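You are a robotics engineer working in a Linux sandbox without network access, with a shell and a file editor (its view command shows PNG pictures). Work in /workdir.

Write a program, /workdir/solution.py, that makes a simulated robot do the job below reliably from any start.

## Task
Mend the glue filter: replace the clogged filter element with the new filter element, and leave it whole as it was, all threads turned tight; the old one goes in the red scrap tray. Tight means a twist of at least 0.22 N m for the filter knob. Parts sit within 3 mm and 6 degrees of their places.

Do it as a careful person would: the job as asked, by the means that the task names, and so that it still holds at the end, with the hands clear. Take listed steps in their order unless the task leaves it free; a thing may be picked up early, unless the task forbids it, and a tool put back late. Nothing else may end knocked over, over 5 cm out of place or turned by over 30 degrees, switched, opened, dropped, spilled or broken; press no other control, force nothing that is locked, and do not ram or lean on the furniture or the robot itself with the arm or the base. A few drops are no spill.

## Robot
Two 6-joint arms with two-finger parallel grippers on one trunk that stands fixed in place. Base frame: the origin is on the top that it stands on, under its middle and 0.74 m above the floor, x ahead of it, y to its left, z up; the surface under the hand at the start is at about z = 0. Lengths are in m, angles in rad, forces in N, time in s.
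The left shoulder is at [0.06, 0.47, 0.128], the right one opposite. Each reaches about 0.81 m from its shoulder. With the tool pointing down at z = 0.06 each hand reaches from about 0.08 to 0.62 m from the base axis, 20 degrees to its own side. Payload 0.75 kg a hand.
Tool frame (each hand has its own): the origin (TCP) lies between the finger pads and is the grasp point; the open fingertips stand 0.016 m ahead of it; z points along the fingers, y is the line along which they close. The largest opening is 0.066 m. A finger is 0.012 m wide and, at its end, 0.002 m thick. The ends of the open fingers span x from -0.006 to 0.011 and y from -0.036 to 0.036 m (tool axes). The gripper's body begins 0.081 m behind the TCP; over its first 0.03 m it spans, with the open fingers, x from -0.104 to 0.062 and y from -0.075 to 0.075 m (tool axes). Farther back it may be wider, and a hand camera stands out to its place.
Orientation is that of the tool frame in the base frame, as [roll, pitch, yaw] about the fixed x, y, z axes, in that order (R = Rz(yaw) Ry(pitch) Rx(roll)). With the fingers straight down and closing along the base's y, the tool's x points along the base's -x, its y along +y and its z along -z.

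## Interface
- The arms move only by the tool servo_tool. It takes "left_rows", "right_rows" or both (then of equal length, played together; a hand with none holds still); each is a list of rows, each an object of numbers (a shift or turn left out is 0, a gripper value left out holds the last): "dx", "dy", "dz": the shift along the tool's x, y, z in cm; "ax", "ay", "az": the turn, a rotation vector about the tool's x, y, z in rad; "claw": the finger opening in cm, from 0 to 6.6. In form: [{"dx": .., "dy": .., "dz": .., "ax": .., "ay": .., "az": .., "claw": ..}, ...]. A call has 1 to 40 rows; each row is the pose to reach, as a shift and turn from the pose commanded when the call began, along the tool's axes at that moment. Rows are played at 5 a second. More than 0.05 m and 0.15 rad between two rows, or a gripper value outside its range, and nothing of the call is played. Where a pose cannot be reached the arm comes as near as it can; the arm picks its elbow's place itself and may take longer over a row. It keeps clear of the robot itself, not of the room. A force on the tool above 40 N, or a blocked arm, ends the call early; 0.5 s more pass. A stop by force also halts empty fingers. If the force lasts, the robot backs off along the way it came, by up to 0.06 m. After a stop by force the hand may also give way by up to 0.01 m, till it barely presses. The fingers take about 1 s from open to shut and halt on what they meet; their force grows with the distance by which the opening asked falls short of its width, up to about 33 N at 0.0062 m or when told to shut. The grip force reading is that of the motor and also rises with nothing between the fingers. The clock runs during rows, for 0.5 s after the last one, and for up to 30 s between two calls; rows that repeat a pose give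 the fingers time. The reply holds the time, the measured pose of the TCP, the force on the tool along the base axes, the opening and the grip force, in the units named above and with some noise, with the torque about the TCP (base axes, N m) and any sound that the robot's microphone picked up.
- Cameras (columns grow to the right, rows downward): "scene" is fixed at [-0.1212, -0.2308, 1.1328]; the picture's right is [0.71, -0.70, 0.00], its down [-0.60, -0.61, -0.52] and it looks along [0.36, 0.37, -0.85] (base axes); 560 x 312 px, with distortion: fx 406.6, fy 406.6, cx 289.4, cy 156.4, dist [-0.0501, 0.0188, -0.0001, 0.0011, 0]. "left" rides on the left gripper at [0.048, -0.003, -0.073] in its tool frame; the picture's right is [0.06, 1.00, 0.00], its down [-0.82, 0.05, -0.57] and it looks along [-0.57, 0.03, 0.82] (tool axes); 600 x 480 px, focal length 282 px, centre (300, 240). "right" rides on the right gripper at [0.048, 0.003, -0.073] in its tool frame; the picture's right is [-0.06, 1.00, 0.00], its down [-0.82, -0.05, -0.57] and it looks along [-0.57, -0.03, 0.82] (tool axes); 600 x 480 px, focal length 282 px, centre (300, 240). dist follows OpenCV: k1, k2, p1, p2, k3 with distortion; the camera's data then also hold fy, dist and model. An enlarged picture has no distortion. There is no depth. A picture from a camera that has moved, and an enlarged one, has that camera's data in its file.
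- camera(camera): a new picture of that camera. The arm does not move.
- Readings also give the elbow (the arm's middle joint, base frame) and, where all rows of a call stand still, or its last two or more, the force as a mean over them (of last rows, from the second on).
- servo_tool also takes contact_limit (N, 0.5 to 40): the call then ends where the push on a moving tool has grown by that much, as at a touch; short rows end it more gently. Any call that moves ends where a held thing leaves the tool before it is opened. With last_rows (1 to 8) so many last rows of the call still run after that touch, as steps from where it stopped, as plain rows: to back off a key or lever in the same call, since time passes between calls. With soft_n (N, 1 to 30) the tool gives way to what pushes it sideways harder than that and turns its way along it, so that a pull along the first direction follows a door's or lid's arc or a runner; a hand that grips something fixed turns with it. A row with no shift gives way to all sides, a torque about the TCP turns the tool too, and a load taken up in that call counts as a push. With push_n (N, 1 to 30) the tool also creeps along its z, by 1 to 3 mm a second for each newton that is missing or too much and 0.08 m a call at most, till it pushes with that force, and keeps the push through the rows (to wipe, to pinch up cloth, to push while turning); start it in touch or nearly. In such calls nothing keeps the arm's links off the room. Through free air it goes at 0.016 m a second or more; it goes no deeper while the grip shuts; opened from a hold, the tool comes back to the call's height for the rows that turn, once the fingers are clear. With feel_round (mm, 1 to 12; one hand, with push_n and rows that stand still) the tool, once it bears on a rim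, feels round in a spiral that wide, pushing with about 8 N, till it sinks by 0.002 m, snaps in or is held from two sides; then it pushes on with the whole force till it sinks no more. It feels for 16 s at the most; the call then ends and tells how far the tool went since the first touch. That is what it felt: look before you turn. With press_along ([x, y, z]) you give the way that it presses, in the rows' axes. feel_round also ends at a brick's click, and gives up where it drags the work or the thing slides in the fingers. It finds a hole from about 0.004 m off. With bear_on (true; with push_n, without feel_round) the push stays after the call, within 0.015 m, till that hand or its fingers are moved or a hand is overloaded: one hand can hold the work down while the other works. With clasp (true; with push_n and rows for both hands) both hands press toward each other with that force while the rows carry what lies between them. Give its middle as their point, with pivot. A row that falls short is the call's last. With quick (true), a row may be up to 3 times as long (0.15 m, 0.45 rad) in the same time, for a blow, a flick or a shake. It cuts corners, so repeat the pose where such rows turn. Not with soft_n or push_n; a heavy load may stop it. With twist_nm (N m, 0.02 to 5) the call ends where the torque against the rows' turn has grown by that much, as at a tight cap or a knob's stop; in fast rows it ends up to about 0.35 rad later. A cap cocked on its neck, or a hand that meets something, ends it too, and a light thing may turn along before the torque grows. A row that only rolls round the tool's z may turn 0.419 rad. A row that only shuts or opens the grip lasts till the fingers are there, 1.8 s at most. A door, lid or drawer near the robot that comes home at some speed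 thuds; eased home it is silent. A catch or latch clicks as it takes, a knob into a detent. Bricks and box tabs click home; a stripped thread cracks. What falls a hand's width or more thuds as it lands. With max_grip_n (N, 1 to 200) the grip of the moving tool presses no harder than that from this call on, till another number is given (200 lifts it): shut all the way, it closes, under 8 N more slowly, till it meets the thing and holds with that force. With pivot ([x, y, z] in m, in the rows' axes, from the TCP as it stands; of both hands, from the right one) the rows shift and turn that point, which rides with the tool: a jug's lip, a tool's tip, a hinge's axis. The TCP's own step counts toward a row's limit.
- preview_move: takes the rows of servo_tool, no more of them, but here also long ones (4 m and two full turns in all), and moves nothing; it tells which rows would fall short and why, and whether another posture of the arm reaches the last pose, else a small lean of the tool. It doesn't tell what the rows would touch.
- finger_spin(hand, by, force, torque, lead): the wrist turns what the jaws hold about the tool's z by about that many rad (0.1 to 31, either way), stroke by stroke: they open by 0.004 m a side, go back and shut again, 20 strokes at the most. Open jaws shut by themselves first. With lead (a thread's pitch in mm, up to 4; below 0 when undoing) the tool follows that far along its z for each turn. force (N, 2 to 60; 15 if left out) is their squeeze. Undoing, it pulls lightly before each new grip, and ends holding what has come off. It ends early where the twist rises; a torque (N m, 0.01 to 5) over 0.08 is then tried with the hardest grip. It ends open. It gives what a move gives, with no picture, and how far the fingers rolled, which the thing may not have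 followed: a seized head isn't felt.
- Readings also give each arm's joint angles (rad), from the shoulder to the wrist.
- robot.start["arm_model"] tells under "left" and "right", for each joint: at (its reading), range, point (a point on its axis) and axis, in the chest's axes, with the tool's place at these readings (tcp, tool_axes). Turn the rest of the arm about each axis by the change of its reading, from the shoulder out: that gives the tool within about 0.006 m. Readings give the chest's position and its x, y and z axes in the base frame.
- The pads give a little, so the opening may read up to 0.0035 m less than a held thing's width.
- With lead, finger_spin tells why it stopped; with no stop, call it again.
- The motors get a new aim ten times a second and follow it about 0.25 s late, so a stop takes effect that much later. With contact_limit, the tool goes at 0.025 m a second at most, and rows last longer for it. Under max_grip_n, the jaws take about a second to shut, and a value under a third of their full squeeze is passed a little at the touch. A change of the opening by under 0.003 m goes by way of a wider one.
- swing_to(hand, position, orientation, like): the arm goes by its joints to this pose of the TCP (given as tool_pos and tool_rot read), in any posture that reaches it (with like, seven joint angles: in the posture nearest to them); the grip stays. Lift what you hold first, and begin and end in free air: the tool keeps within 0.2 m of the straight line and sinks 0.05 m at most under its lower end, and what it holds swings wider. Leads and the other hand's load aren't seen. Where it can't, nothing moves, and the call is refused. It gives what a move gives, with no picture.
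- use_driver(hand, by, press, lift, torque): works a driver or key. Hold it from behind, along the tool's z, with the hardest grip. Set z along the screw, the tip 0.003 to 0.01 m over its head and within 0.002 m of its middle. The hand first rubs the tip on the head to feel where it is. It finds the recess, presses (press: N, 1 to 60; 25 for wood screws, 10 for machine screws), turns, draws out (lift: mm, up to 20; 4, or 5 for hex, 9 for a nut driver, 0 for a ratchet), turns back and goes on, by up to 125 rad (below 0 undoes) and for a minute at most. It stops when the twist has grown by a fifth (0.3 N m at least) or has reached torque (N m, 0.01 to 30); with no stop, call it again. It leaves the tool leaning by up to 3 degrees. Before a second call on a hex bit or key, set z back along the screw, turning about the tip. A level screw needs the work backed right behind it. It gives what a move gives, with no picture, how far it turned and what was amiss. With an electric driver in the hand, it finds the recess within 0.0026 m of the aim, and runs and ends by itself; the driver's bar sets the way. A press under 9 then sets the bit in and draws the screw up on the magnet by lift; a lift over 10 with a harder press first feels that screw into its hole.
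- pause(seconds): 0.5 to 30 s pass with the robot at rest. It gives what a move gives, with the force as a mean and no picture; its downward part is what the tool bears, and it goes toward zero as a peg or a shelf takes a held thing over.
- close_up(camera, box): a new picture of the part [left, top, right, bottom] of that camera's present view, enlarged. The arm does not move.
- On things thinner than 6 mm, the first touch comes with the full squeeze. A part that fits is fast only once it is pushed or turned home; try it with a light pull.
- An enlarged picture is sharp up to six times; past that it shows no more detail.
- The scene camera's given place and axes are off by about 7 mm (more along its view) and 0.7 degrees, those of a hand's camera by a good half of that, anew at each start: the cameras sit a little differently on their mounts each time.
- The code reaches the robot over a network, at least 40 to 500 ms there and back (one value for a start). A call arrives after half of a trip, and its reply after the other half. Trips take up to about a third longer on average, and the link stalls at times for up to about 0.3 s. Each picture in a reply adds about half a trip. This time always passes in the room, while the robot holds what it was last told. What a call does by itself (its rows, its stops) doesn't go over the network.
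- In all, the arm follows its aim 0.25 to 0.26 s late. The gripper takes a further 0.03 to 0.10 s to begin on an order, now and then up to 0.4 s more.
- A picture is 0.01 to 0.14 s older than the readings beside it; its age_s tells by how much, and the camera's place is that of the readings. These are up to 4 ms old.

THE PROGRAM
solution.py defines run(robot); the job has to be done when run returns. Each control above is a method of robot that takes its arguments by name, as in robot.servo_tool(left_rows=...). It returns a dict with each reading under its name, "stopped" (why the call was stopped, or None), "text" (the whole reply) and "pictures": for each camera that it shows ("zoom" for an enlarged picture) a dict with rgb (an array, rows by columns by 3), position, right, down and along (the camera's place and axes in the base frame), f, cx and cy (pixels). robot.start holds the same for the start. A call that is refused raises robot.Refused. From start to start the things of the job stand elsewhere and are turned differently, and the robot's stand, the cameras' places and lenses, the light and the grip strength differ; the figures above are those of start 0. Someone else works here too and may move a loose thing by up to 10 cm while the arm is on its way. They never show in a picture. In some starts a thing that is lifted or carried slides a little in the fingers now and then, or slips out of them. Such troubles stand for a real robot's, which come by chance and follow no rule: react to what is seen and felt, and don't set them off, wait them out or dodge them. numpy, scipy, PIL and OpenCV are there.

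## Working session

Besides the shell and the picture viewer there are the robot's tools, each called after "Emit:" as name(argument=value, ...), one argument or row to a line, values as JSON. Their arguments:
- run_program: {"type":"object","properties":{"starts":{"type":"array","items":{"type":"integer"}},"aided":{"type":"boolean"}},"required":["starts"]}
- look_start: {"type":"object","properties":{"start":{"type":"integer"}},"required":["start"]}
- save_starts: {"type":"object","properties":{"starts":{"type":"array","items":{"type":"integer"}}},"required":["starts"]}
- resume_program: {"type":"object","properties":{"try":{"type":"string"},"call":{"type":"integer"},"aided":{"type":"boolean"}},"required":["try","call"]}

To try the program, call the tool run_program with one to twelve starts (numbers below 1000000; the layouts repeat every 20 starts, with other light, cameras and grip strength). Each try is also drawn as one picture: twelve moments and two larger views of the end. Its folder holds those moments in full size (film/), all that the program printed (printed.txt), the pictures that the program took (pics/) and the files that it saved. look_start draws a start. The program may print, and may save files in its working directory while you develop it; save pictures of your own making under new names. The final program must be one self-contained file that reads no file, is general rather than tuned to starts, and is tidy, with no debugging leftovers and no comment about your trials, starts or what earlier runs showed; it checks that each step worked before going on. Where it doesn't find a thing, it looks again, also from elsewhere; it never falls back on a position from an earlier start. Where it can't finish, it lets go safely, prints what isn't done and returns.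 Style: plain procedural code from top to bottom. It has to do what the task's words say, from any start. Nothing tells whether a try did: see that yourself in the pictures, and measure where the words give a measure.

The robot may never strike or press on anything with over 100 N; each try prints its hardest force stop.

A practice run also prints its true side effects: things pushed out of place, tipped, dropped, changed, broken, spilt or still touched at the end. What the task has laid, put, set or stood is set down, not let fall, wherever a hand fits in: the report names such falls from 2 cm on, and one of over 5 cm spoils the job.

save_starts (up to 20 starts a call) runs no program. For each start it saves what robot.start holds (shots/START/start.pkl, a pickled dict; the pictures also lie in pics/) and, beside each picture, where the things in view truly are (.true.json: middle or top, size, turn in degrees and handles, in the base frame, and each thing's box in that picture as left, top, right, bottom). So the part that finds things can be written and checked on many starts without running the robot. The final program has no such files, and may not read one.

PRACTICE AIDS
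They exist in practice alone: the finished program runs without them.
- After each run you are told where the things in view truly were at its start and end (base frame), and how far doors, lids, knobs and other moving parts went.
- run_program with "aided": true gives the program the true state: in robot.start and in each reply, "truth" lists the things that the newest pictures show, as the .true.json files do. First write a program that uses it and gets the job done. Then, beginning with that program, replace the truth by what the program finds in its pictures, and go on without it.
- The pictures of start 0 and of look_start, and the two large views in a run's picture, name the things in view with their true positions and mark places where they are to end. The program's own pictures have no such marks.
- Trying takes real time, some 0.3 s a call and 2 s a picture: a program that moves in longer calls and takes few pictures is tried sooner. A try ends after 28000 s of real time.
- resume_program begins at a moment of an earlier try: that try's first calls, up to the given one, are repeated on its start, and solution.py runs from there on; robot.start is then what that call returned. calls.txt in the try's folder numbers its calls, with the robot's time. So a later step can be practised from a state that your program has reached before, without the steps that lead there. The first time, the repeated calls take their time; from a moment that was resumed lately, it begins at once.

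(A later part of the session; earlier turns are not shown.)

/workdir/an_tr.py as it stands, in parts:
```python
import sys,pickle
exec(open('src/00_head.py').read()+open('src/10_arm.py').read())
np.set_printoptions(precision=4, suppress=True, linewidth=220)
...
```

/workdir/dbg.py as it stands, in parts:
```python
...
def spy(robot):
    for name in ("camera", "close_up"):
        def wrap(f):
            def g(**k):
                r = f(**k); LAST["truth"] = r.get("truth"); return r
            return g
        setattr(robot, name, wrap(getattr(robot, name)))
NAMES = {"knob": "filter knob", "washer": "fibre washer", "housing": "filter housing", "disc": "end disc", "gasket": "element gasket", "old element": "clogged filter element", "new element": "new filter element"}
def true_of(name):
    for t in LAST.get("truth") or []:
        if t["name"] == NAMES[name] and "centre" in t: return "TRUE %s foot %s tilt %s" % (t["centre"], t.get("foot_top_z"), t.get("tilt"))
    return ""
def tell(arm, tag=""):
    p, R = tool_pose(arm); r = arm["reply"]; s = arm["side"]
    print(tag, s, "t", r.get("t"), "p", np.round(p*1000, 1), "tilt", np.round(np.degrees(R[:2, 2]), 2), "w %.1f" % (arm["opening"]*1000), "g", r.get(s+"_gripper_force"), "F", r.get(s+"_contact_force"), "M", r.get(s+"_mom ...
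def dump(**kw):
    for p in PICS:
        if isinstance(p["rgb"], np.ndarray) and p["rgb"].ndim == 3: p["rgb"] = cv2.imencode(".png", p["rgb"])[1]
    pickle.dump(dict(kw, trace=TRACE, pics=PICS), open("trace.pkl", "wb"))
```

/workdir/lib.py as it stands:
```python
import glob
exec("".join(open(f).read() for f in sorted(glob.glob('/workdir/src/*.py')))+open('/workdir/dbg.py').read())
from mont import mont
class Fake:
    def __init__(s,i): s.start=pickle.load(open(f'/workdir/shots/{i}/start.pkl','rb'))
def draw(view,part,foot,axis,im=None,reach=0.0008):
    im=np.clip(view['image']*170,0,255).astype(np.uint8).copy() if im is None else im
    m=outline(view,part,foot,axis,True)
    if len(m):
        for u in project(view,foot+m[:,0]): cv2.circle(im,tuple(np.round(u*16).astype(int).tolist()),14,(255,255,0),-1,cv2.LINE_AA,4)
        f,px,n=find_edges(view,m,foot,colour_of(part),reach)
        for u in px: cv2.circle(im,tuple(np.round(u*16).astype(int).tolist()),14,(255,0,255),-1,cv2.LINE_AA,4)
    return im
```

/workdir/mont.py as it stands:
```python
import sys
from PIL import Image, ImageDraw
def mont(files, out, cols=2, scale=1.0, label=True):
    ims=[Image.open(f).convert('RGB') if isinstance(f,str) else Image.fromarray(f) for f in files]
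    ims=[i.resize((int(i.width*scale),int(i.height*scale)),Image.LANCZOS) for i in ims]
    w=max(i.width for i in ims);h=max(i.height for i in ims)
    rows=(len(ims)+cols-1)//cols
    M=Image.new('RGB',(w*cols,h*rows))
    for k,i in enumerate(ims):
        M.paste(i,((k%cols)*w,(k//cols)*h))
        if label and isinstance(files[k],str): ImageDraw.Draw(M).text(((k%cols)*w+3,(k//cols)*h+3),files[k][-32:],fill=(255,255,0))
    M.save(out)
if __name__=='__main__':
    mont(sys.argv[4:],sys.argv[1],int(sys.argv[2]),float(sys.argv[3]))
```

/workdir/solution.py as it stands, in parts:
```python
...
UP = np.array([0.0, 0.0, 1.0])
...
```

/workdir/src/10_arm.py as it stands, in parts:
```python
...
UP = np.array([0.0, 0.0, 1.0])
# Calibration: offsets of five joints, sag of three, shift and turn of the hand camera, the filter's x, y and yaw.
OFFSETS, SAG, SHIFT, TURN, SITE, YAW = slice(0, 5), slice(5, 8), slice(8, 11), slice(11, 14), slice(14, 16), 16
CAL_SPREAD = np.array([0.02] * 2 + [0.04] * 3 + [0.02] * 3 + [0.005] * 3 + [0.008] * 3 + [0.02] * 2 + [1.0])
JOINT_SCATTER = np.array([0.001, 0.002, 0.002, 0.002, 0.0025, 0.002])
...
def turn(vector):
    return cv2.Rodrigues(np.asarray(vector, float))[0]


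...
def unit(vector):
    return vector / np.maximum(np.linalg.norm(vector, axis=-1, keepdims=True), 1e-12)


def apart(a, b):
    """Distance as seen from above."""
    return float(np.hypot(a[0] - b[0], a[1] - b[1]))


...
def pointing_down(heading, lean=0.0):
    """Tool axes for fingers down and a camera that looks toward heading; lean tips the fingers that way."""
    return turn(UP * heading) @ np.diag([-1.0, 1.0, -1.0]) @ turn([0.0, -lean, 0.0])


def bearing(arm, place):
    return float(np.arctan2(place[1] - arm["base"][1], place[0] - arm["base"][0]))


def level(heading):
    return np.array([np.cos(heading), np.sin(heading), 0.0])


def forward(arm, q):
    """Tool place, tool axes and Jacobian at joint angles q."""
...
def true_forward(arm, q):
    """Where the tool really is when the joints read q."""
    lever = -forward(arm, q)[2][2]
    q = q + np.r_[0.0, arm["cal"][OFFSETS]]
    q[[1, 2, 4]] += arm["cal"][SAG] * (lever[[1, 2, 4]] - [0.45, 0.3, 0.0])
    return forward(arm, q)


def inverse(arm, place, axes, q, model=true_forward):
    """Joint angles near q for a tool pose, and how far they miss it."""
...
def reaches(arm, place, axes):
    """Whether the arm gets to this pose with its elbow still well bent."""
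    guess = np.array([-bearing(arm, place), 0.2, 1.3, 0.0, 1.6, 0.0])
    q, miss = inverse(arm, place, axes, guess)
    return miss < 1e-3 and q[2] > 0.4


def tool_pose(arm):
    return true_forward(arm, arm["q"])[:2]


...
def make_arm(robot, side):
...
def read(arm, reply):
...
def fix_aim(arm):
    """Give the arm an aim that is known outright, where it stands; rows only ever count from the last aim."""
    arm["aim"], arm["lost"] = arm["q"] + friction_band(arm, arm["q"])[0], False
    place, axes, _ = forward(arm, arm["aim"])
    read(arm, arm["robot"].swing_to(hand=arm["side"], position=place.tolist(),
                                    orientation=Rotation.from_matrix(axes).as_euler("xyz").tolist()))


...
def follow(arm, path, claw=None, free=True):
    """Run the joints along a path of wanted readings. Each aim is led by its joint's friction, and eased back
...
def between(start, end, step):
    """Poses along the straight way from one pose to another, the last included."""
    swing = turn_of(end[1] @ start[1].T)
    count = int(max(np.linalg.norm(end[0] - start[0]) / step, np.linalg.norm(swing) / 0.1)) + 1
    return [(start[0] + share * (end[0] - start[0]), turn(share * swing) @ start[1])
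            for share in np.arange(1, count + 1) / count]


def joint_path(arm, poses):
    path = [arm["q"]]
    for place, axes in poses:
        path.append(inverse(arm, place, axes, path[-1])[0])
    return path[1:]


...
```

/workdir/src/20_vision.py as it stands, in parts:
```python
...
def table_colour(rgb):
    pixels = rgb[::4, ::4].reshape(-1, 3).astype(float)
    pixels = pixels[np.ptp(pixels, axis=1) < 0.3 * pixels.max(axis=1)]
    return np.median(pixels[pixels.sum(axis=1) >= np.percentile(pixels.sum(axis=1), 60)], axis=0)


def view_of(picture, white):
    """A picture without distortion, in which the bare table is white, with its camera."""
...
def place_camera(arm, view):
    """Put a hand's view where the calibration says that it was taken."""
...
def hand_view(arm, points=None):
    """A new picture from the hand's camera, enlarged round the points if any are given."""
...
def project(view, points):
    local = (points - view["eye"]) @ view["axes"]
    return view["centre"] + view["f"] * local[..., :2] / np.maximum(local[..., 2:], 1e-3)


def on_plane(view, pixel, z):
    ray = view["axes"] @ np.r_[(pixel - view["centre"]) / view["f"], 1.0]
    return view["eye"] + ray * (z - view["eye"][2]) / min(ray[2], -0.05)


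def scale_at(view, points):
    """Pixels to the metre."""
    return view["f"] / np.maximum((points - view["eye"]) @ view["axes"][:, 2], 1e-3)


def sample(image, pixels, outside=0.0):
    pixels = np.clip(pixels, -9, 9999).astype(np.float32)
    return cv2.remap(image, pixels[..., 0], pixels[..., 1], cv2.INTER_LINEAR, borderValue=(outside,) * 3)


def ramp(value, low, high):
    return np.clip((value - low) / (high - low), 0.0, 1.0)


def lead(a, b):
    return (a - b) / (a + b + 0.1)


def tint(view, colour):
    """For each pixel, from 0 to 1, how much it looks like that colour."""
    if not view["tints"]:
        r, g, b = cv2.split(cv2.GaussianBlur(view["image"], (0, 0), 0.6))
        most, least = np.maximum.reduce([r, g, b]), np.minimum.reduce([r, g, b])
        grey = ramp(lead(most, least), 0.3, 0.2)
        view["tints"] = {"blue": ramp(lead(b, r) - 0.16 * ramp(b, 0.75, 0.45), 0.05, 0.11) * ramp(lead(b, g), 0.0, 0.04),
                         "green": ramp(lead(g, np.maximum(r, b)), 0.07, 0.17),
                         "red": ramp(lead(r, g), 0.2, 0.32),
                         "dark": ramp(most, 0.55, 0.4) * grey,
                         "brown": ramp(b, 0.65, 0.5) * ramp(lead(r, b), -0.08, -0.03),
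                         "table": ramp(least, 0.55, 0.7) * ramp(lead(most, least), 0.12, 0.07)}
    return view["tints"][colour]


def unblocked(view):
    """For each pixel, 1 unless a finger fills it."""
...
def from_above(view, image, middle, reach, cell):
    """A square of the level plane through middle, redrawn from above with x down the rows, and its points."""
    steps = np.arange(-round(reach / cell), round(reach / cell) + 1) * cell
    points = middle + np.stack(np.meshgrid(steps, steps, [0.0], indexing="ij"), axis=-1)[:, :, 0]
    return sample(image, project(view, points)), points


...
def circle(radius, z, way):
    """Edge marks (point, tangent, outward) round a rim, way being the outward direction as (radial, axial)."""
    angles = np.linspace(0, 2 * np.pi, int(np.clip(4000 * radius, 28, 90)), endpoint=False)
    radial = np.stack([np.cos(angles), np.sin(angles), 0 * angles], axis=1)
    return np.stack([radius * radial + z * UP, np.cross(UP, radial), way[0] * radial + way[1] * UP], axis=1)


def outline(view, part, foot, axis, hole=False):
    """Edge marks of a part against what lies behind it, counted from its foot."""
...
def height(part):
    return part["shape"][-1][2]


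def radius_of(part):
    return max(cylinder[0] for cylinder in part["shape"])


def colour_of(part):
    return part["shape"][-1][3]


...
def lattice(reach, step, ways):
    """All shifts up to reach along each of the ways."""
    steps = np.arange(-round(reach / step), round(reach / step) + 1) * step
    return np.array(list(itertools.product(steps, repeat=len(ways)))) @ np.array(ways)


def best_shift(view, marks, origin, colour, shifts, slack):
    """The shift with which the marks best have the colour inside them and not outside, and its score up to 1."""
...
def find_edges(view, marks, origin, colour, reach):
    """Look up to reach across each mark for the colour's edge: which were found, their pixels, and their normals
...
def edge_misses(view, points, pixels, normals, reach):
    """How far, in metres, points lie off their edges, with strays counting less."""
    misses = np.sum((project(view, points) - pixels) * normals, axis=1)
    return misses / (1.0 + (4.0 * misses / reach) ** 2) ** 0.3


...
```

View /workdir/v/a.png

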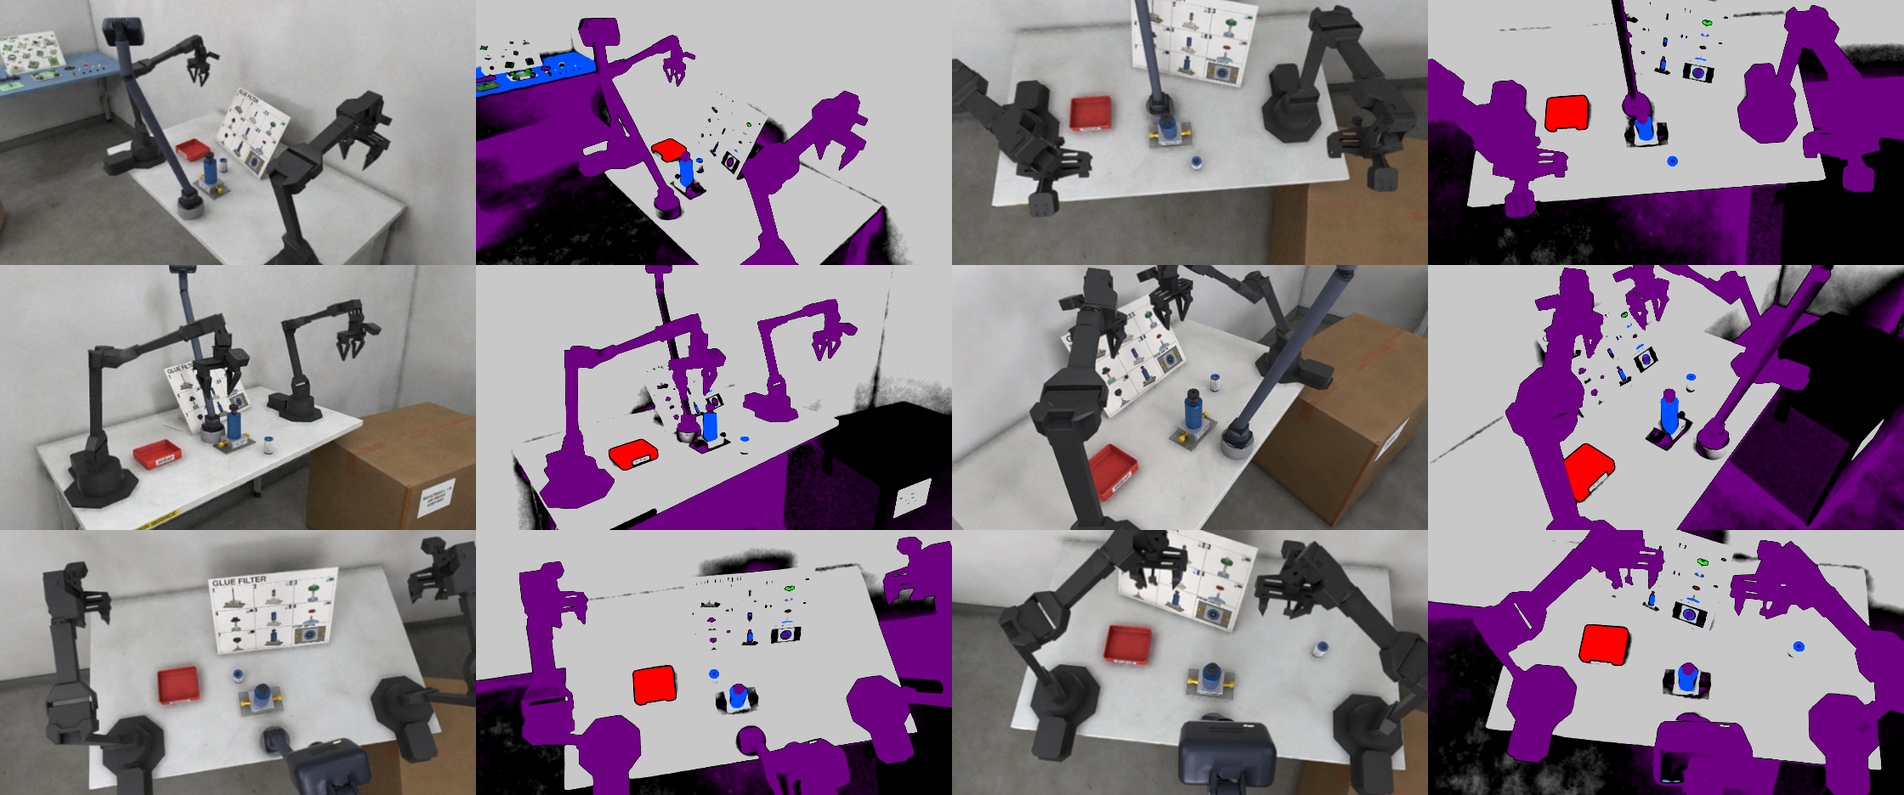

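View /workdir/v/b.png

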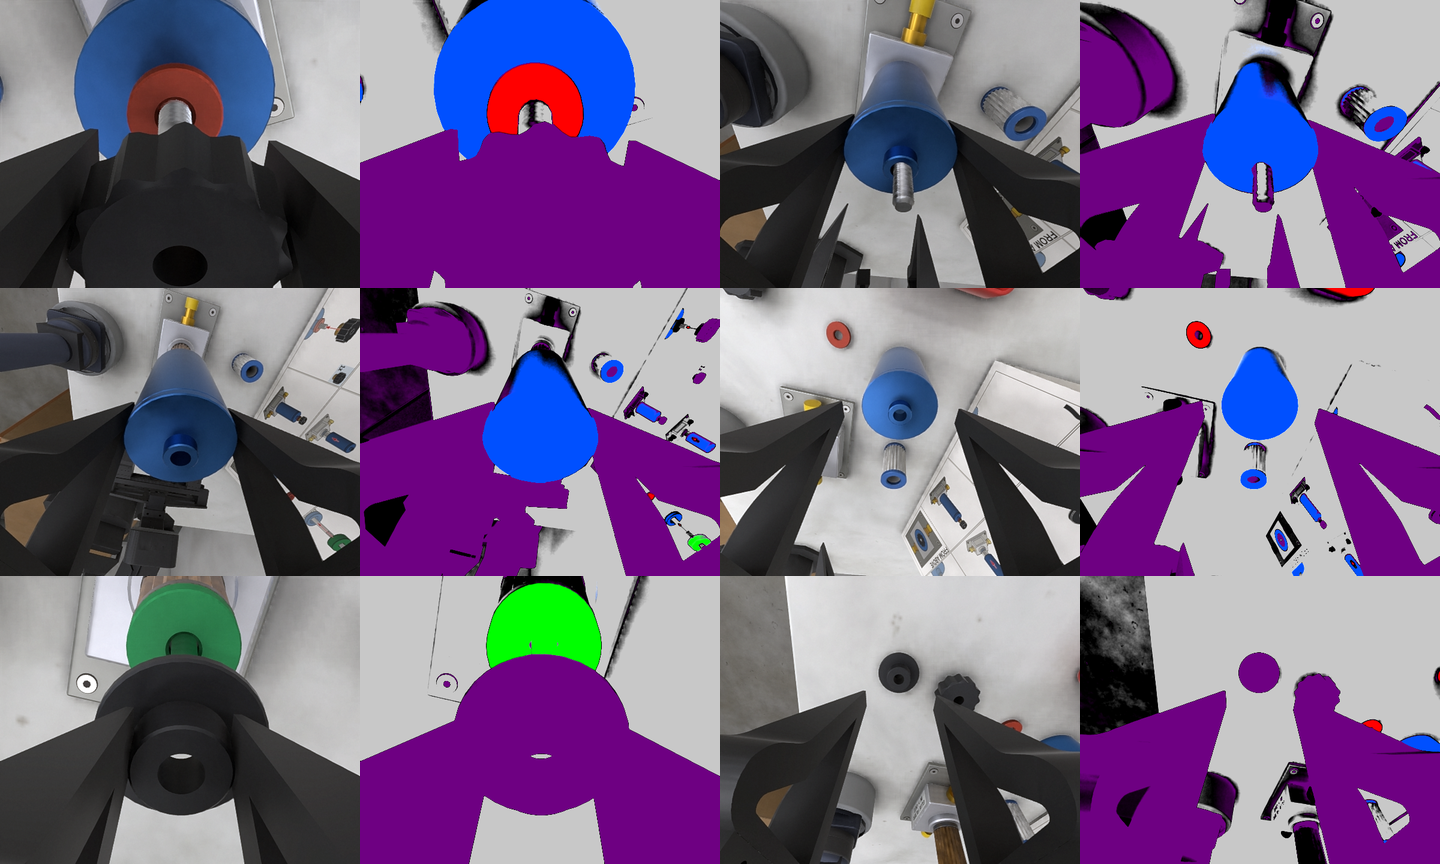

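```bash
cd /workdir && python3 - <<'E'
s=open('src/20_vision.py').read()
s=s.replace('''"blue": ramp(lead(b, r) - 0.16 * ramp(b, 0.75, 0.45), 0.05, 0.11) * ramp(lead(b, g), 0.0, 0.04),''','''"blue": 0.6 * ramp(blue, 0.035, 0.07) + 0.4 * ramp(blue, 0.15, 0.25),''')
s=s.replace('''        grey = ramp(lead(most, least), 0.3, 0.2)
''','''        grey, blue = ramp(lead(most, least), 0.3, 0.2), lead(b, r) * ramp(lead(b, g), -0.01, 0.02)
''')
s+='''

def sightings(view, part, z=0.0, axes=(UP,)):
    """Where the part may be in a picture, resting at height z with one of the axes: (score, foot, axis), best first."""
    colour, radius, found = colour_of(part), radius_of(part), []
    mask = (tint(view, colour) * unblocked(view) > 0.7).astype(np.uint8)
    _, _, stats, centres = cv2.connectedComponentsWithStats(mask)
    for area, centre, axis in ((a, c, axis) for a, c in zip(stats[1:, 4], centres[1:]) for axis in axes):
        lift = z + radius * np.hypot(*axis[:2]) + max(0.0, -axis[2]) * height(part)
        middle = on_plane(view, centre, lift + 0.6 * height(part) * axis[2])
        size = area / scale_at(view, middle) ** 2
        if 0.6 * radius ** 2 < size < 8 * radius * (radius + height(part)) and apart(middle, np.zeros(3)) < 0.7:
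            foot, slack = middle - 0.6 * height(part) * axis, max(0.0015, 0.07 * radius)
            for reach, step in ((0.008 + 0.6 * height(part), 2 * slack), (3 * slack, slack / 2)):
                score, shift = best_shift(view, outline(view, part, foot, axis), foot, colour,
                                          lattice(reach, step, np.eye(3)[:2]), max(slack, step))
                foot = foot + shift
            found.append((score, foot, axis))
    return sorted(found, key=lambda sighting: -sighting[0])


def tray_in(view, near, reach):
    """The middle of the largest patch of red that is about as wide as the tray, and its score up to 1."""
    cell = 0.004
    seen = unblocked(view) * (1.0 - tint(view, "brown") * (1.0 - tint(view, "red")))
    red, points = from_above(view, tint(view, "red") * seen, np.r_[near[:2], TRAY_RIM / 2], reach + 0.12, cell)
    seen = from_above(view, seen, np.r_[near[:2], TRAY_RIM / 2], reach + 0.12, cell)[0]
    distance = cell * np.hypot(*np.mgrid[-30:31, -30:31])
    shares = []
    for kernel in (distance < 0.062, (distance > 0.08) & (distance < 0.11)):
        kernel = (kernel / kernel.sum()).astype(np.float32)
        shares.append(cv2.filter2D(red, -1, kernel, borderType=cv2.BORDER_CONSTANT) /
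                      (cv2.filter2D(seen, -1, kernel, borderType=cv2.BORDER_CONSTANT) + 0.1))
    scores = shares[0] - shares[1]
    best = np.unravel_index(scores.argmax(), scores.shape)
    return float(scores[best]), np.r_[points[best][:2], TRAY_FLOOR]
'''
open('src/20_vision.py','w').write(s)
E
cat > t_scene.py <<'E'
from lib import *
import json
for i in range(20):
    p=Fake(i).start['pictures']['scene']; v=view_of(p,table_colour(p['rgb']))
    T={t['name']:np.array(t['centre']) for t in json.load(open(f'shots/{i}/pics/000_scene.true.json'))['things'] if 'centre' in t}
    t0=time.time(); out=str(i)
    for n,z in (('housing',.035),('new element',0)):
        S=sightings(v,PARTS[n],z); out+=' | '+' '.join('%.2f(%d)'%(s,1e3*apart(f,T[NAMES[n]])) for s,f,a in S[:4])
    s,c=tray_in(v,np.zeros(3),0.65); print(out,'| tray %.2f(%d)'%(s,1e3*apart(c,T['red scrap tray'])),'%.1fs'%(time.time()-t0))
E
python3 t_scene.py
```

```text
0 | 0.47(5) 0.27(25) 0.16(293) | 0.40(5) 0.30(213) 0.30(129) 0.21(118) | tray 0.86(5) 0.3s
1 | 0.55(28) 0.23(185) | 0.44(28) 0.29(334) 0.28(208) 0.21(273) | tray 0.78(48) 0.2s
2 | 0.47(7) 0.27(32) 0.16(399) 0.12(256) | 0.40(8) 0.31(280) 0.28(126) 0.21(178) | tray 0.86(8) 0.3s
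3 | 0.58(22) | 0.40(28) 0.32(53) | tray 0.70(64) 0.2s
4 | 0.46(26) 0.34(33) 0.18(292) 0.15(216) | 0.44(26) 0.31(223) 0.30(62) 0.23(145) | tray 0.86(31) 0.3s
5 | 0.41(6) 0.17(311) 0.14(159) | 0.44(6) 0.27(166) 0.27(349) 0.21(371) | tray 0.85(6) 0.3s
6 | 0.45(6) 0.16(354) 0.12(190) | 0.37(7) 0.32(213) 0.28(161) 0.21(213) | tray 0.88(5) 0.3s
7 | 0.45(23) 0.32(223) 0.17(270) 0.14(277) | 0.39(23) 0.30(307) 0.29(250) 0.22(402) | tray 0.85(28) 0.2s
8 | 0.43(10) 0.43(11) 0.16(242) | 0.42(10) 0.34(134) 0.31(72) 0.21(207) | tray 0.86(12) 0.2s
9 | 0.67(13) | 0.56(7) 0.31(425) 0.26(162) | tray 0.74(25) 0.2s
10 | 0.56(11) 0.12(178) | 0.49(9) 0.26(296) 0.19(230) 0.17(279) | tray 0.69(44) 0.2s
11 | 0.64(7) 0.15(349) 0.13(246) | 0.63(9) 0.30(212) 0.27(151) 0.20(260) | tray 0.82(8) 0.3s
12 | 0.60(39) 0.15(94) | 0.45(36) 0.30(271) 0.18(308) | tray 0.69(72) 0.2s
13 | 0.40(8) 0.36(4) | 0.40(7) 0.32(301) 0.31(125) 0.22(209) | tray 0.87(4) 0.2s
14 | 0.47(20) 0.16(319) 0.13(181) | 0.41(24) 0.30(93) 0.29(189) 0.20(148) | tray 0.86(29) 0.2s
15 | 0.45(9) 0.16(229) 0.12(375) | 0.42(12) 0.34(364) 0.28(353) 0.21(489) | tray 0.87(5) 0.2s
16 | 0.45(5) 0.17(285) 0.14(218) 0.13(168) | 0.39(6) 0.29(217) 0.28(167) 0.23(255) | tray 0.84(8) 0.3s
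17 | 0.45(13) 0.17(271) 0.13(152) 0.13(201) | 0.41(16) 0.30(199) 0.29(226) 0.22(263) | tray 0.85(17) 0.3s
18 | 0.46(15) 0.19(272) 0.14(230) 0.13(201) | 0.41(16) 0.30(203) 0.30(176) 0.24(281) | tray 0.86(16) 0.3s
19 | 0.45(5) 0.17(310) 0.13(161) | 0.42(4) 0.31(160) 0.28(105) 0.20(154) | tray 0.86(8) 0.3s
```

```bash
cd /workdir && python3 - <<'E'
from lib import *
for i,pts in ((3,[(224,246),(224,230),(212,208),(185,150),(152,90),(146,40)]),(10,[(188,242),(186,222),(172,200),(115,110),(60,30)]),(11,[(335,212),(340,195),(352,175),(400,100),(455,15)])):
    p=Fake(i).start['pictures']['scene']; v=view_of(p,table_colour(p['rgb']))
    for u in pts:
        ray=v['axes']@np.r_[(np.array(u)-v['centre'])/v['f'],1]; print(i,v['eye']+ray*(-v['eye'][1]/ray[1]))
E
```

```text
3 [-0.0082  0.      0.0311]
3 [-0.0029  0.      0.0923]
3 [-0.0369  0.      0.1916]
3 [-0.0987  0.      0.4059]
3 [-0.162   0.      0.5852]
3 [-0.1573  0.      0.7003]
10 [-0.0138 -0.      0.0109]
10 [-0.0083  0.      0.0767]
10 [-0.0322  0.      0.1636]
10 [-0.1037  0.      0.4263]
10 [-0.1522  0.      0.5834]
11 [0.0038 0.     0.0021]
11 [-0.0039  0.      0.074 ]
11 [-0.0273  0.      0.1584]
11 [-0.0973  0.      0.3938]
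11 [-0.1486  0.      0.5632]
```

```bash
cd /workdir && python3 - <<'E'
s=open('src/10_arm.py').read()
s=s.replace('''# Calibration: offsets of five joints, sag of three, shift and turn of the hand camera, the filter's x, y and yaw.
OFFSETS, SAG, SHIFT, TURN, SITE, YAW =''','''# Calibration: offsets of five joints, sag of three, shift and turn of the camera, shift of the base, the filter's yaw.
OFFSETS, SAG, SHIFT, TURN, BASE, YAW =''')
s=s.replace('''    return forward(arm, q)


def inverse''','''    place, axes, jac = forward(arm, q)
    return place + np.r_[arm["cal"][BASE], 0.0], axes, jac


def inverse''')
s=s.replace("[0.008] * 3 + [0.02] * 2 + [1.0]","[0.008] * 3 + [0.03] * 2 + [1.0]")
open('src/10_arm.py','w').write(s)
E
cat > src/30_room.py <<'E'


# ---------------------------------------------------------------- keeping clear

def middle_of(part):
    return part["foot"] + part["axis"] * height(part) / 2


def obstacles(world, without=()):
    """What stands about, as upright cylinders (x, y, radius, top)."""
    x, y, _ = site = world["site"]
    things = [(0.0, 0.0, 0.047, 0.09)] + [(*arm["base"][:2], 0.11, 0.12) for arm in world["arms"]]
    if "filter" not in without:
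        things += [(x, y, 0.015, ROD_TOP), (x, y, 0.052, 0.043)]
        things += [(*(site + way * 0.045 * level(world["yaw"]))[:2], 0.055, 0.03) for way in (-1, 1)]
    if "tray" not in without:
        things.append((*world["tray"][:2], 0.095, TRAY_RIM))
    for name, part in world["parts"].items():
        if name not in without and part["state"] != "held":
            lying = np.hypot(*part["axis"][:2])
            top = middle_of(part)[2] + radius_of(part) * lying + height(part) / 2 * abs(part["axis"][2])
            things.append((*middle_of(part)[:2], np.hypot(radius_of(part), height(part) / 2 * lying), top))
    return np.array(things)


def hand_points(opening, held=None):
    """Points on the fingers, the gripper's body and what it holds, in the tool's axes."""
    points = [(x, y, -0.081) for x in np.linspace(-0.104, 0.062, 9) for y in np.linspace(-0.075, 0.075, 8)]
    points += [(x, y, -0.058) for x in (0.04, 0.07) for y in (-0.02, 0.02)]
    for up, side in itertools.product(np.arange(0.0, 0.09, 0.015), (-1, 1)):
        points += [(x, side * (opening / 2 + out), FINGERTIP[2] - up)
                   for x in (-0.004 - 0.36 * up, 0.009 + 0.2 * up) for out in (0.0, 0.003 + 0.5 * up)]
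    if held is not None:
        across = unit(np.cross(held["axis"], [0.0, 1.0, 0.0]))
        points += [held["foot"] + held["axis"] * z + turn(held["axis"] * angle) @ across * radius_of(held["part"])
                   for z in (0.0, height(held["part"])) for angle in np.arange(8) * np.pi / 4]
    return np.array(points)


def clearance(things, points, place, axes):
    """The least distance from the hand to the things and to the robot's leaning camera pole."""
    x, y, z = (place + points @ axes.T).T[:, :, None]
    gaps = np.maximum(np.hypot(x - things[:, 0], y - things[:, 1]) - things[:, 2], z - things[:, 3])
    return float(min(gaps.min(), np.min(np.hypot(x + 0.3 * np.maximum(z - 0.07, 0.0), y)) - 0.022))


def travel(arm, world, place, axes, claw=None):
    """Go to a pose along a line that is drawn taut over whatever stands in the way."""
    if arm["lost"]:
        fix_aim(arm)
    start = tool_pose(arm)
    things, points = obstacles(world), hand_points(max(arm["opening"], claw or 0.0), arm["held"])
    poses = [start] + between(start, (place, axes), 0.02)
    heights = []
    for p, r in poses:
        lifts = [lift for lift in np.arange(0.0, 0.27 - p[2], 0.004)
                 if clearance(things, points, p + lift * UP, r) > 0.012][:1]
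        heights.append(p[2] + sum(lifts))
    taut = np.array(heights)
    for a, b in itertools.combinations(range(len(poses)), 2):
        taut[a:b + 1] = np.maximum(taut[a:b + 1], np.linspace(heights[a], heights[b], b - a + 1))
    route = [start]
    for pose in [(np.r_[p[:2], z], r) for (p, r), z in zip(poses, taut)] + [(place, axes)]:
        route += between(route[-1], pose, 0.025)
    if not follow(arm, joint_path(arm, route[1:]), claw):
        raise RuntimeError("the %s arm was stopped on its way: %s" % (arm["side"], arm["reply"]["stopped"]))
    arm["resting"] = False


def rest(arm, world):
    travel(arm, world, np.r_[arm["base"][:2] + [0.22, 0.0], 0.28], pointing_down(0.0))
    arm["resting"] = True


def make_way(arm, world):
    """Put the other arm out of this one's way."""
    for other in world["arms"]:
        if other is not arm and not other["resting"]:
            rest(other, world)
E
cat > src/40_calib.py <<'E'


# ---------------------------------------------------------------- calibrating an arm on the filter

# Views of the filter: how far the tool stands back from it, how high, how far turned, how far leaning.
CALIBRATION_VIEWS = [(0.14, 0.22, 0.0, 0.0), (0.07, 0.21, 1.1, 0.0), (0.01, 0.205, 0.0, 0.0), (0.07, 0.21, -1.1, 0.0),
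                     (0.05, 0.215, 0.0, -0.25), (0.19, 0.11, 0.35, 0.3), (0.20, 0.12, -0.3, -0.05)]
WHOLE_FILTER = {"shape": [(0.012, 0.104, 0.109, None), (0.019, 0.109, 0.131, None), (0.0080, 0.0945, 0.104, None),
                          PARTS["housing"]["shape"][0]]}


def finger_marks(opening):
    """Edge marks along the tips and flanks of both fingers, in the tool's axes."""
    near, far = np.array([0.0078, opening / 2 - 0.0001, 0.0158]), np.array([-0.0021, opening / 2 - 0.0001, 0.0158])
    edges = [(far, near - far, [0, -1, 1]), (far, np.array([-0.361, 0.101, -1.0]) * 0.02, [-1, -1, 0]),
             (near + [0, 0.0018, 0], np.array([0.199, 0.441, -1.0]) * 0.012, [1, 0, 1])]
    marks = np.array([(start + share * run, unit(run), out) for start, run, out in edges
                      for share in np.linspace(0.12, 0.88, 8)])
    return np.concatenate([marks, marks * [1, -1, 1]])


def measure_fingers(arm, view, reach):
    place, axes = place_camera(arm, view)["tool"]
    marks, shift = finger_marks(view["opening"]) @ axes.T, np.zeros(3)
    if reach > 0.002:
        shift = best_shift(view, marks, place, "dark", lattice(0.012, 0.001, axes.T), 0.0008)[1]
    found, pixels, normals = find_edges(view, marks, place + shift, "dark", reach / 2)
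    view["marks"] = [("tool", marks[found, 0] @ axes, pixels, normals, 0.0004)]


def screw_marks(arm, view, site, turns):
    """The base plate's screws, each a dark socket in a bright head, tried at these turns of the plate."""
    cell = 0.0004
    grey, points = from_above(view, view["image"].mean(axis=2), site + SCREWS[0, 2] * UP, 0.09, cell)
    light = cv2.GaussianBlur(np.log(grey + 0.1), (0, 0), 1.2)
    ring = np.sort([np.roll(light, np.round(8 * level(angle)[:2]).astype(int), (0, 1))
                    for angle in np.arange(12) * np.pi / 6], axis=0)[1]
    sockets = np.maximum(ring - light, 0.0) * sample(unblocked(view), project(view, points))
    widened = cv2.dilate(sockets, np.ones((21, 21), np.uint8))
    cells = [np.round((SCREWS @ turn(UP * yaw).T)[:, :2] / cell).astype(int) + len(grey) // 2 for yaw in turns]
    best = int(np.argmax([np.minimum(widened[tuple(spots.T)], 0.5).sum() for spots in cells]))
    screws, pixels = [], []
    for screw, (row, column) in zip(SCREWS, cells[best]):
        if widened[row, column] > 0.25:
            near = sockets[row - 10:row + 11, column - 10:column + 11]
            row, column = np.unravel_index(near.argmax(), near.shape) + np.array([row - 10, column - 10])
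            patch = np.s_[row - 6:row + 7, column - 6:column + 7]
            weights = np.maximum(light[patch].min() + 0.5 * near.max() - light[patch], 0.0)[..., None]
            screws.append(screw)
            pixels.append(project(view, np.sum(weights * points[patch], axis=(0, 1)) / weights.sum()))
    normals = np.tile(np.eye(2), (len(screws), 1)) / scale_at(view, site)
    return turns[best], ("plate", np.repeat(screws, 2, axis=0).reshape(-1, 3),
                         np.repeat(pixels, 2, axis=0).reshape(-1, 2), normals, 0.00025)


def measure_filter(arm, view, site, reach):
    place_camera(arm, view)
    foot, shift = site + PARTS["housing"]["seat"] * UP, np.zeros(3)
    marks = outline(view, WHOLE_FILTER, foot, UP)
    if reach > 0.004:
        shift = best_shift(view, marks, foot, "blue", lattice(0.06, 0.002, np.eye(3)[:2]), 0.003)[1]
    found, pixels, normals = find_edges(view, marks, foot + shift, "blue", reach)
    view["marks"] = [("stack", marks[found, 0] + foot - site, pixels, normals, 0.0016)]
    if reach < 0.004:
        knob = PARTS["knob"]
        marks = circle(knob["hole"], knob["seat"] + height(knob), (-1.0, 0.0))
        found, pixels, normals = find_edges(view, marks, site, "dark", reach)
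        view["marks"].append(("stack", marks[found, 0], pixels, normals, 0.0008))
        known = arm["cal"][YAW] != 0.0
        yaw, screws = screw_marks(arm, view, site, [arm["cal"][YAW]] if known else np.arange(0.01, np.pi, 0.02))
        if known or len(screws[1]) >= 4:
            arm["cal"][YAW] = yaw
            view["marks"].append(screws)


def solve_calibration(arm, views, site, reach):
    """Fit the calibration to all marks; gives the share of them that it explains."""
    def misses(cal):
        arm["cal"], every = cal.copy(), [np.r_[cal[:YAW] / CAL_SPREAD[:YAW], (cal[YAW] - yaw) / CAL_SPREAD[YAW]]]
        for view in views:
            frames = {"tool": place_camera(arm, view)["tool"], "stack": (site, np.eye(3)),
                      "plate": (site, turn(UP * cal[YAW]))}
            for frame, points, pixels, normals, doubt in view["marks"]:
                origin, rot = frames[frame]
                every.append(edge_misses(view, origin + points @ rot.T, pixels, normals, reach) / doubt)
        return np.concatenate(every)

    yaw = arm["cal"][YAW]
    rests = misses(least_squares(misses, arm["cal"], x_scale=CAL_SPREAD, max_nfev=8).x)
    return float(np.mean(np.abs(rests) < 1.0))


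def calibrate(arm, world):
    """Learn where the hand and its camera truly are, from the fingers and from the filter seen from several sides."""
    site, views = world["site"], []
    corners = [site + screw * [1.2, 2.2, 1] for screw in SCREWS] + [site + 0.166 * UP + 0.035 * level(a) for a in range(6)]
    corners = [site + 0.095 * level(a) for a in np.arange(8) * np.pi / 4] + corners[4:]
    for back, z, swing, lean in CALIBRATION_VIEWS:
        heading = bearing(arm, site) + swing
        place, axes = site - back * level(heading) + z * UP, pointing_down(heading, lean)
        if not reaches(arm, place, axes) or clearance(obstacles(world), hand_points(WIDEST), place, axes) < 0.015:
            continue
        travel(arm, world, place, axes, WIDEST)
        if not views:
            place, axes = tool_pose(arm)
            fingers = hand_view(arm, [place + axes @ [0.0, side * 0.05, 0.01] for side in (-1, 1)])
            for reach in (0.004, 0.002):
                measure_fingers(arm, fingers, reach)
                solve_calibration(arm, [fingers], site, reach)
        views.append(hand_view(arm, corners if views else None))
        for reach in (0.006, 0.003, 0.002):
            measure_filter(arm, views[-1], site, reach)
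            solve_calibration(arm, [fingers] + views, site, 2 * reach)
    for reach in (0.002, 0.001):
        measure_fingers(arm, fingers, reach)
        for view in views:
            measure_filter(arm, view, site, reach)
        share = solve_calibration(arm, [fingers] + views, site, reach)
    arm["views"] = [fingers] + views
    print(arm["side"], "cal", np.round(arm["cal"] * 1000, 1), share, len(views))
    return share > 0.8 and len(views) >= 4
E
cat > build.sh <<'E'
#!/bin/bash
# build.sh [extra file]: development build with the tracing helpers
cd /workdir; cat src/*.py dbg.py $1 > solution.py; python3 -c "import ast;ast.parse(open('solution.py').read())"
E
chmod +x build.sh
cat > e1.py <<'E'

def run(robot):
    spy(robot)
    arms=[make_arm(robot,s) for s in ("left","right")]
    scene=view_of(robot.start["pictures"]["scene"],table_colour(robot.start["pictures"]["scene"]["rgb"]))
    site=sightings(scene,PARTS["housing"],0.035)[0][1]*[1,1,0]
    parts={n:dict(p,foot=site+p["seat"]*UP,axis=UP,state="on rod") for n,p in PARTS.items()}
    parts["new element"].update(foot=sightings(scene,PARTS["new element"])[0][1],state="on table")
    world=dict(arms=arms,site=site,yaw=np.pi/2,tray=tray_in(scene,site,0.6)[1],parts=parts)
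    for a in arms: fix_aim(a); a["resting"]=False
    try:
        for a in sorted(arms,key=lambda a:-apart(a["base"],site)):
            make_way(a,world); calibrate(a,world); tell(a,"cal done")
            e=parts["new element"]["foot"]; h=bearing(a,e); p=e-0.02*level(h)+0.13*UP
            if reaches(a,p,pointing_down(h)):
                travel(a,world,p,pointing_down(h)); v=hand_view(a); S=sightings(v,PARTS["new element"]); print([(round(s,2),f) for s,f,_ in S])
                f=S[0][1]; v=hand_view(a,[f+z*UP+0.03*level(k) for k in range(6) for z in (0,0.06)]); f,ax,sh=fit(v,PARTS["new element"],f,UP,(0.005,0.005,0.01)); print("element rel",(f-site)*1e3,sh,true_of("new element"),true_of("housing"))
    finally: dump(site=site)
E
./build.sh e1.py
```

```text
(no output)
```

Emit:
run_program(
  starts=[0,9,12,17],
  aided=true,
)

```text
start 0: the program ran to its end; ended at 86 s after 34 calls; force stops 0; side effects: none; picture: runs/014_start0/film.png
truly, at the start (base frame, m): new filter element middle [0.262, 0.026, 0.03], turned -3.0 degrees; filter housing middle [0.148, 0.02, 0.087], turned -90.0 degrees; filter knob middle [0.148, 0.02, 0.155], turned -90.0 degrees; red scrap tray top [0.248, 0.3, 0.004], turned -90.0 degrees; red scrap tray middle [0.248, 0.3, 0.018], turned -90.0 degrees
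truly, at the end (base frame, m): new filter element middle [0.262, 0.026, 0.03], turned -3.0 degrees; filter housing middle [0.148, 0.02, 0.087], turned -90.0 degrees; filter knob middle [0.148, 0.02, 0.155], turned -90.0 degrees; red scrap tray top [0.248, 0.3, 0.004], turned -90.0 degrees; leaflet middle [0.435, -0.025, 0.133], turned -90.0 degrees; red scrap tray middle [0.248, 0.3, 0.018], turned -90.0 degrees
right cal [  -2.1    1.1  -15.8    7.7   20.4   -0.    -3.6   -2.2    1.4   -1.    -8.3   -5.5   -0.8   -1.2    1.    -2.5 1564.1] 0.9969418960244648 4
cal done right t 24.3 p [ 181.2 -171.5  111.3] tilt [-2.57 16.9 ] w 66.0 g 0.2 F [0.9, 1.2, -0.2] M [-0.03, -0.05, 0.03] 
[(0.79, array([0.2631, 0.0206, 0.    ])), (0.37, array([ 0.3923, -0.029 ,  0.    ])), (0.22, array([0.157 , 0.0014, 0.    ]))]
element rel [114.1338   6.0415  -1.1963] 0.968503937007874 TRUE [0.262, 0.026, 0.03] foot [0.0, 0.06] tilt 0 TRUE [0.148, 0.02, 0.087] foot [0.035, 0.139] tilt 0
left cal [  -3.5   -0.2   38.7   13.2   -2.5    3.4  -11.2    1.1    2.2   -1.1    1.5   -1.5    3.1   -8.3   10.1   -1.5 1556.9] 0.9990300678952473 7
cal done left t 76.5 p [169.8 215.8 119.5] tilt [0.32 2.75] w 66.0 g 0.0 F [0.5, 0.0, 0.6] M [0.07, 0.0, 0.01] 
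[(0.8, array([0.2632, 0.02  , 0.    ])), (0.25, array([0.1583, 0.0307, 0.    ])), (0.17, array([ 0.3696, -0.0402,  0.    ])), (0.13, array([ 0.3902, -0.2246,  0.    ]))]
element rel [114.3991   4.386   -1.1232] 0.9534883720930233 TRUE [0.262, 0.026, 0.03] foot [0.0, 0.06] tilt 0 TRUE [0.148, 0.02, 0.087] foot [0.035, 0.139] tilt 0

start 9: the program ran to its end; ended at 77 s after 32 calls; force stops 0; side effects: none; picture: runs/014_start9/film.png
truly, at the start (base frame, m): new filter element middle [0.238, 0.086, 0.03], turned 150.0 degrees; filter housing middle [0.102, 0.03, 0.087], turned 90.0 degrees; filter knob middle [0.102, 0.03, 0.155], turned 90.0 degrees; red scrap tray top [0.002, -0.25, 0.004], turned 90.0 degrees; red scrap tray middle [0.002, -0.25, 0.018], turned 90.0 degrees
truly, at the end (base frame, m): new filter element middle [0.238, 0.086, 0.03], turned 150.0 degrees; filter housing middle [0.102, 0.03, 0.087], turned 90.0 degrees; filter knob middle [0.102, 0.03, 0.155], turned 90.0 degrees; red scrap tray top [0.002, -0.25, 0.004], turned 90.0 degrees; leaflet middle [-0.213, 0.132, 0.133], turned 103.0 degrees; red scrap tray middle [0.002, -0.25, 0.018], turned 90.0 degrees
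right cal [   5.7  -10.1  -22.5   17.3   48.3   -7.8   -1.1   -6.9   -4.8   -4.    -0.1   -0.5   -3.1    6.5    9.7    0.6 1563.8] 0.9984567901234568 4
cal done right t 22.4 p [ 159.7 -150.2  114.4] tilt [-4.2  16.49] w 65.9 g 0.0 F [0.2, 0.7, -0.6] M [0.0, -0.07, -0.05] 
[(0.76, array([0.2514, 0.0866, 0.    ]))]
element rel [136.823   55.1418  -1.4847] 0.9448818897637795 TRUE [0.238, 0.086, 0.03] foot [0.0, 0.06] tilt 0 TRUE [0.102, 0.03, 0.087] foot [0.035, 0.139] tilt 0
left cal [   2.4    5.9   21.8  -17.9  -10.9   -4.4    3.5    7.2    6.2    0.1   -2.7   -9.    -0.6   -4.    14.4    5.2 1566.5] 0.9912280701754386 6
cal done left t 68.8 p [151.1 229.4 120.8] tilt [0.58 2.46] w 65.9 g 0.1 F [-1.0, 3.2, -1.6] M [-0.09, -0.02, -0.02] 
[(0.82, array([0.2508, 0.088 , 0.    ])), (0.19, array([0.1234, 0.0381, 0.    ]))]
element rel [136.3532  54.9931  -2.2516] 0.9097744360902256 TRUE [0.238, 0.086, 0.03] foot [0.0, 0.06] tilt 0 TRUE [0.102, 0.03, 0.087] foot [0.035, 0.139] tilt 0

start 12: the program ran to its end; ended at 82 s after 31 calls; force stops 0; side effects: none; picture: runs/014_start12/film.png
truly, at the start (base frame, m): new filter element middle [0.098, -0.131, 0.03], turned 96.0 degrees; filter housing middle [0.148, 0.02, 0.087], turned -90.0 degrees; filter knob middle [0.148, 0.02, 0.155], turned -90.0 degrees; red scrap tray top [0.248, 0.3, 0.004], turned -90.0 degrees; red scrap tray middle [0.248, 0.3, 0.018], turned -90.0 degrees; leaflet middle [0.44, -0.019, 0.133], turned -94.0 degrees
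truly, at the end (base frame, m): new filter element middle [0.098, -0.131, 0.03], turned 96.0 degrees; filter housing middle [0.148, 0.02, 0.087], turned -90.0 degrees; fibre washer middle [0.148, 0.02, 0.141], turned -90.0 degrees; filter knob middle [0.148, 0.02, 0.155], turned -90.0 degrees; red scrap tray top [0.248, 0.3, 0.004], turned -90.0 degrees; red scrap tray middle [0.248, 0.3, 0.018], turned -90.0 degrees; leaflet middle [0.44, -0.019, 0.133], turned -94.0 degrees
right cal [   2.5    2.2  -26.    14.9   -6.    -0.3   -2.5   -6.8    0.9   -3.1    5.4   -6.2   -4.5    4.1    7.8   38.8 1562.3] 0.9934426229508196 4
cal done right t 26.8 p [ 188.8 -128.3  112.3] tilt [-2.96 16.83] w 66.1 g 0.0 F [0.6, 1.8, -0.1] M [0.03, -0.09, 0.0] 
[(0.8, array([ 0.1057, -0.0935,  0.    ]))]
element rel [ -50.9783 -150.8225   -1.4263] 0.9767441860465116 TRUE [0.098, -0.131, 0.03] foot [0.0, 0.06] tilt 0 TRUE [0.148, 0.02, 0.087] foot [0.035, 0.139] tilt 0
left cal [  12.7   -4.6  -13.4  -30.4   36.7   -4.7   14.3   -1.    -6.6    4.6    5.1   -8.3   -3.    -2.1   -0.9   38.  1577.6] 0.9837232960325534 7
cal done left t 81.6 p [173.1 256.8 120.4] tilt [0.02 3.1 ] w 66.1 g 0.1 F [-0.4, -0.7, -0.1] M [0.13, 0.02, -0.02]

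start 17: the program ran to its end; ended at 80 s after 31 calls; force stops 0; side effects: none; picture: runs/014_start17/film.png
truly, at the start (base frame, m): new filter element middle [0.09, -0.184, 0.03], turned -88.0 degrees; filter housing middle [0.148, -0.03, 0.087], turned -90.0 degrees; filter knob middle [0.148, -0.03, 0.155], turned -90.0 degrees; red scrap tray top [0.248, 0.25, 0.004], turned -90.0 degrees; leaflet middle [0.393, -0.114, 0.133], turned -99.0 degrees; red scrap tray middle [0.248, 0.25, 0.018], turned -90.0 degrees
truly, at the end (base frame, m): new filter element middle [0.09, -0.184, 0.03], turned -88.0 degrees; filter housing middle [0.148, -0.03, 0.087], turned -90.0 degrees; fibre washer middle [0.148, -0.03, 0.141], turned -90.0 degrees; filter knob middle [0.148, -0.03, 0.155], turned -90.0 degrees; red scrap tray top [0.248, 0.25, 0.004], turned -90.0 degrees; leaflet middle [0.393, -0.114, 0.133], turned -99.0 degrees; red scrap tray middle [0.248, 0.25, 0.018], turned -90.0 degrees
left cal [  -6.3    3.5   57.   -31.8  -18.4   -4.2    2.2   -3.    -1.     1.9   -2.1    9.7    4.7   -5.1   17.8    8.6 1550.7] 0.9970326409495549 7
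cal done left t 46.1 p [180.2 172.8 120. ] tilt [0.54 2.99] w 66.0 g 0.1 F [-0.6, 1.7, -1.3] M [-0.08, 0.01, -0.01] 
right cal [  11.3   -3.3 -105.4   -6.3  -22.     6.9   -7.6   -7.6   -3.6   -4.7    7.3    9.4    6.8   -3.1   -5.4    9.6 1534.3] 0.9937694704049844 4
cal done right t 74.0 p [ 185.2 -215.8  110.6] tilt [-1.79 16.99] w 66.0 g 0.1 F [-1.6, -0.6, -1.7] M [0.07, -0.09, -0.04] 
[(0.81, array([ 0.0972, -0.1796,  0.    ]))]
element rel [ -63.9514 -151.7334   -1.2131] 0.9689922480620154 TRUE [0.09, -0.184, 0.03] foot [0.0, 0.06] tilt 0 TRUE [0.148, -0.03, 0.087] foot [0.035, 0.139] tilt 0
```

```bash
cd /workdir && cat > t_reach.py <<'E'
from lib import *
F=Fake(17)
for s in ('left','right'):
    a=make_arm(F,s); site=np.array([.148,-.03,0]); print(a['zero'],a['axes'].round(3).tolist(),a['range'].tolist())
    for back,z,swing,lean in CALIBRATION_VIEWS:
        h=bearing(a,site)+swing; p=site-back*level(h)+z*UP; ax=pointing_down(h,lean)
        print(s,inverse(a,p,ax,np.array([-bearing(a,p),0.2,1.3,0,1.6,0])))
E
python3 t_reach.py; cat runs/014_start17/calls.txt | tail -18
```

```text
[ 1.0467  0.3098  0.8467 -0.0007  1.9979  1.0444] [[0.0, 0.0, -1.0], [0.866, 0.5, 0.0], [0.866, 0.5, 0.0], [-0.458, 0.793, -0.403], [0.866, 0.501, 0.001], [0.006, -0.011, 1.0]] [[-3.0043300000000004, 3.0043300000000004], [-1.76514, 1.17173], [0.08491, 3.05669], [-3.0043300000000004, 3.0043300000000004], [-1.7826, 2.1491100000000003], [-3.0043300000000004, 3.0043300000000004]]
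left (array([ 1.3963,  0.0279,  1.5647,  0.    ,  1.5497, -0.0009]), 2.7596974201804925e-08)
left (array([1.5266, 0.4421, 1.0085, 0.0007, 1.6913, 1.2295]), 7.174273453353059e-09)
left (array([ 1.3963,  0.5231,  0.8921, -0.    ,  1.7273, -0.0009]), 3.4209903575182275e-06)
left (array([ 1.2663,  0.4427,  1.0075, -0.0007,  1.6917, -1.231 ]), 7.50379371135688e-09)
left (array([ 1.3963,  0.5771,  0.7872, -0.    ,  2.0281, -0.0008]), 7.0575527709144445e-06)
left (array([ 1.6984, -0.138 ,  2.1665, -0.233 ,  0.8861,  0.7784]), 1.213832819951591e-08)
left (array([ 1.226 , -0.0251,  1.9713, -0.0243,  1.2408, -0.4628]), 1.7732589273721644e-08)
[1.0543 0.4046 0.6969 0.003  2.0527 1.0526] [[0.0, 0.0, 1.0], [-0.87, 0.494, 0.0], [-0.87, 0.494, 0.0], [0.44, 0.776, 0.452], [-0.87, 0.493, 0.003], [-0.008, -0.01, -1.0]] [[-3.0043300000000004, 3.0043300000000004], [-1.76514, 1.17173], [0.08491, 3.05669], [-3.0043300000000004, 3.0043300000000004], [-1.7826, 2.1491100000000003], [-3.0043300000000004, 3.0043300000000004]]
right (array([ 1.3734, -0.1661,  1.7836,  0.0001,  1.5248, -0.0005]), 1.3386754122740371e-06)
right (array([ 1.2249,  0.2001,  1.3738, -0.0043,  1.5679,  3.0043]), 2.0297380597720425)
right (array([ 1.3733,  0.2751,  1.2818,  0.0001,  1.5855, -0.0006]), 1.206281507689532e-07)
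right (array([-1.4488, -1.3012,  0.4849,  1.183 ,  2.1491, -0.5519]), 1.6124568284535217)
right (array([ 1.3733,  0.3108,  1.2162,  0.0001,  1.8652, -0.0006]), 8.700426581890174e-07)
right (array([ 0.9951, -0.3235,  2.3446,  0.2514,  0.9096, -0.8627]), 8.074880095388832e-07)
right (array([-1.5748, -1.7651,  2.1054, -0.1089,  2.1491, -2.768 ]), 0.6454221767879503)
14 34.9 s close_up
15 40.3 s servo_tool
16 40.5 s close_up
17 46.1 s servo_tool
18 46.3 s close_up
19 55.5 s servo_tool
20 61.0 s servo_tool
21 61.1 s close_up
22 61.7 s camera
23 65.9 s servo_tool
24 66.0 s close_up
25 69.6 s servo_tool
26 69.7 s close_up
27 74.0 s servo_tool
28 74.2 s close_up
29 79.2 s servo_tool
30 79.4 s camera
31 79.7 s close_up
```

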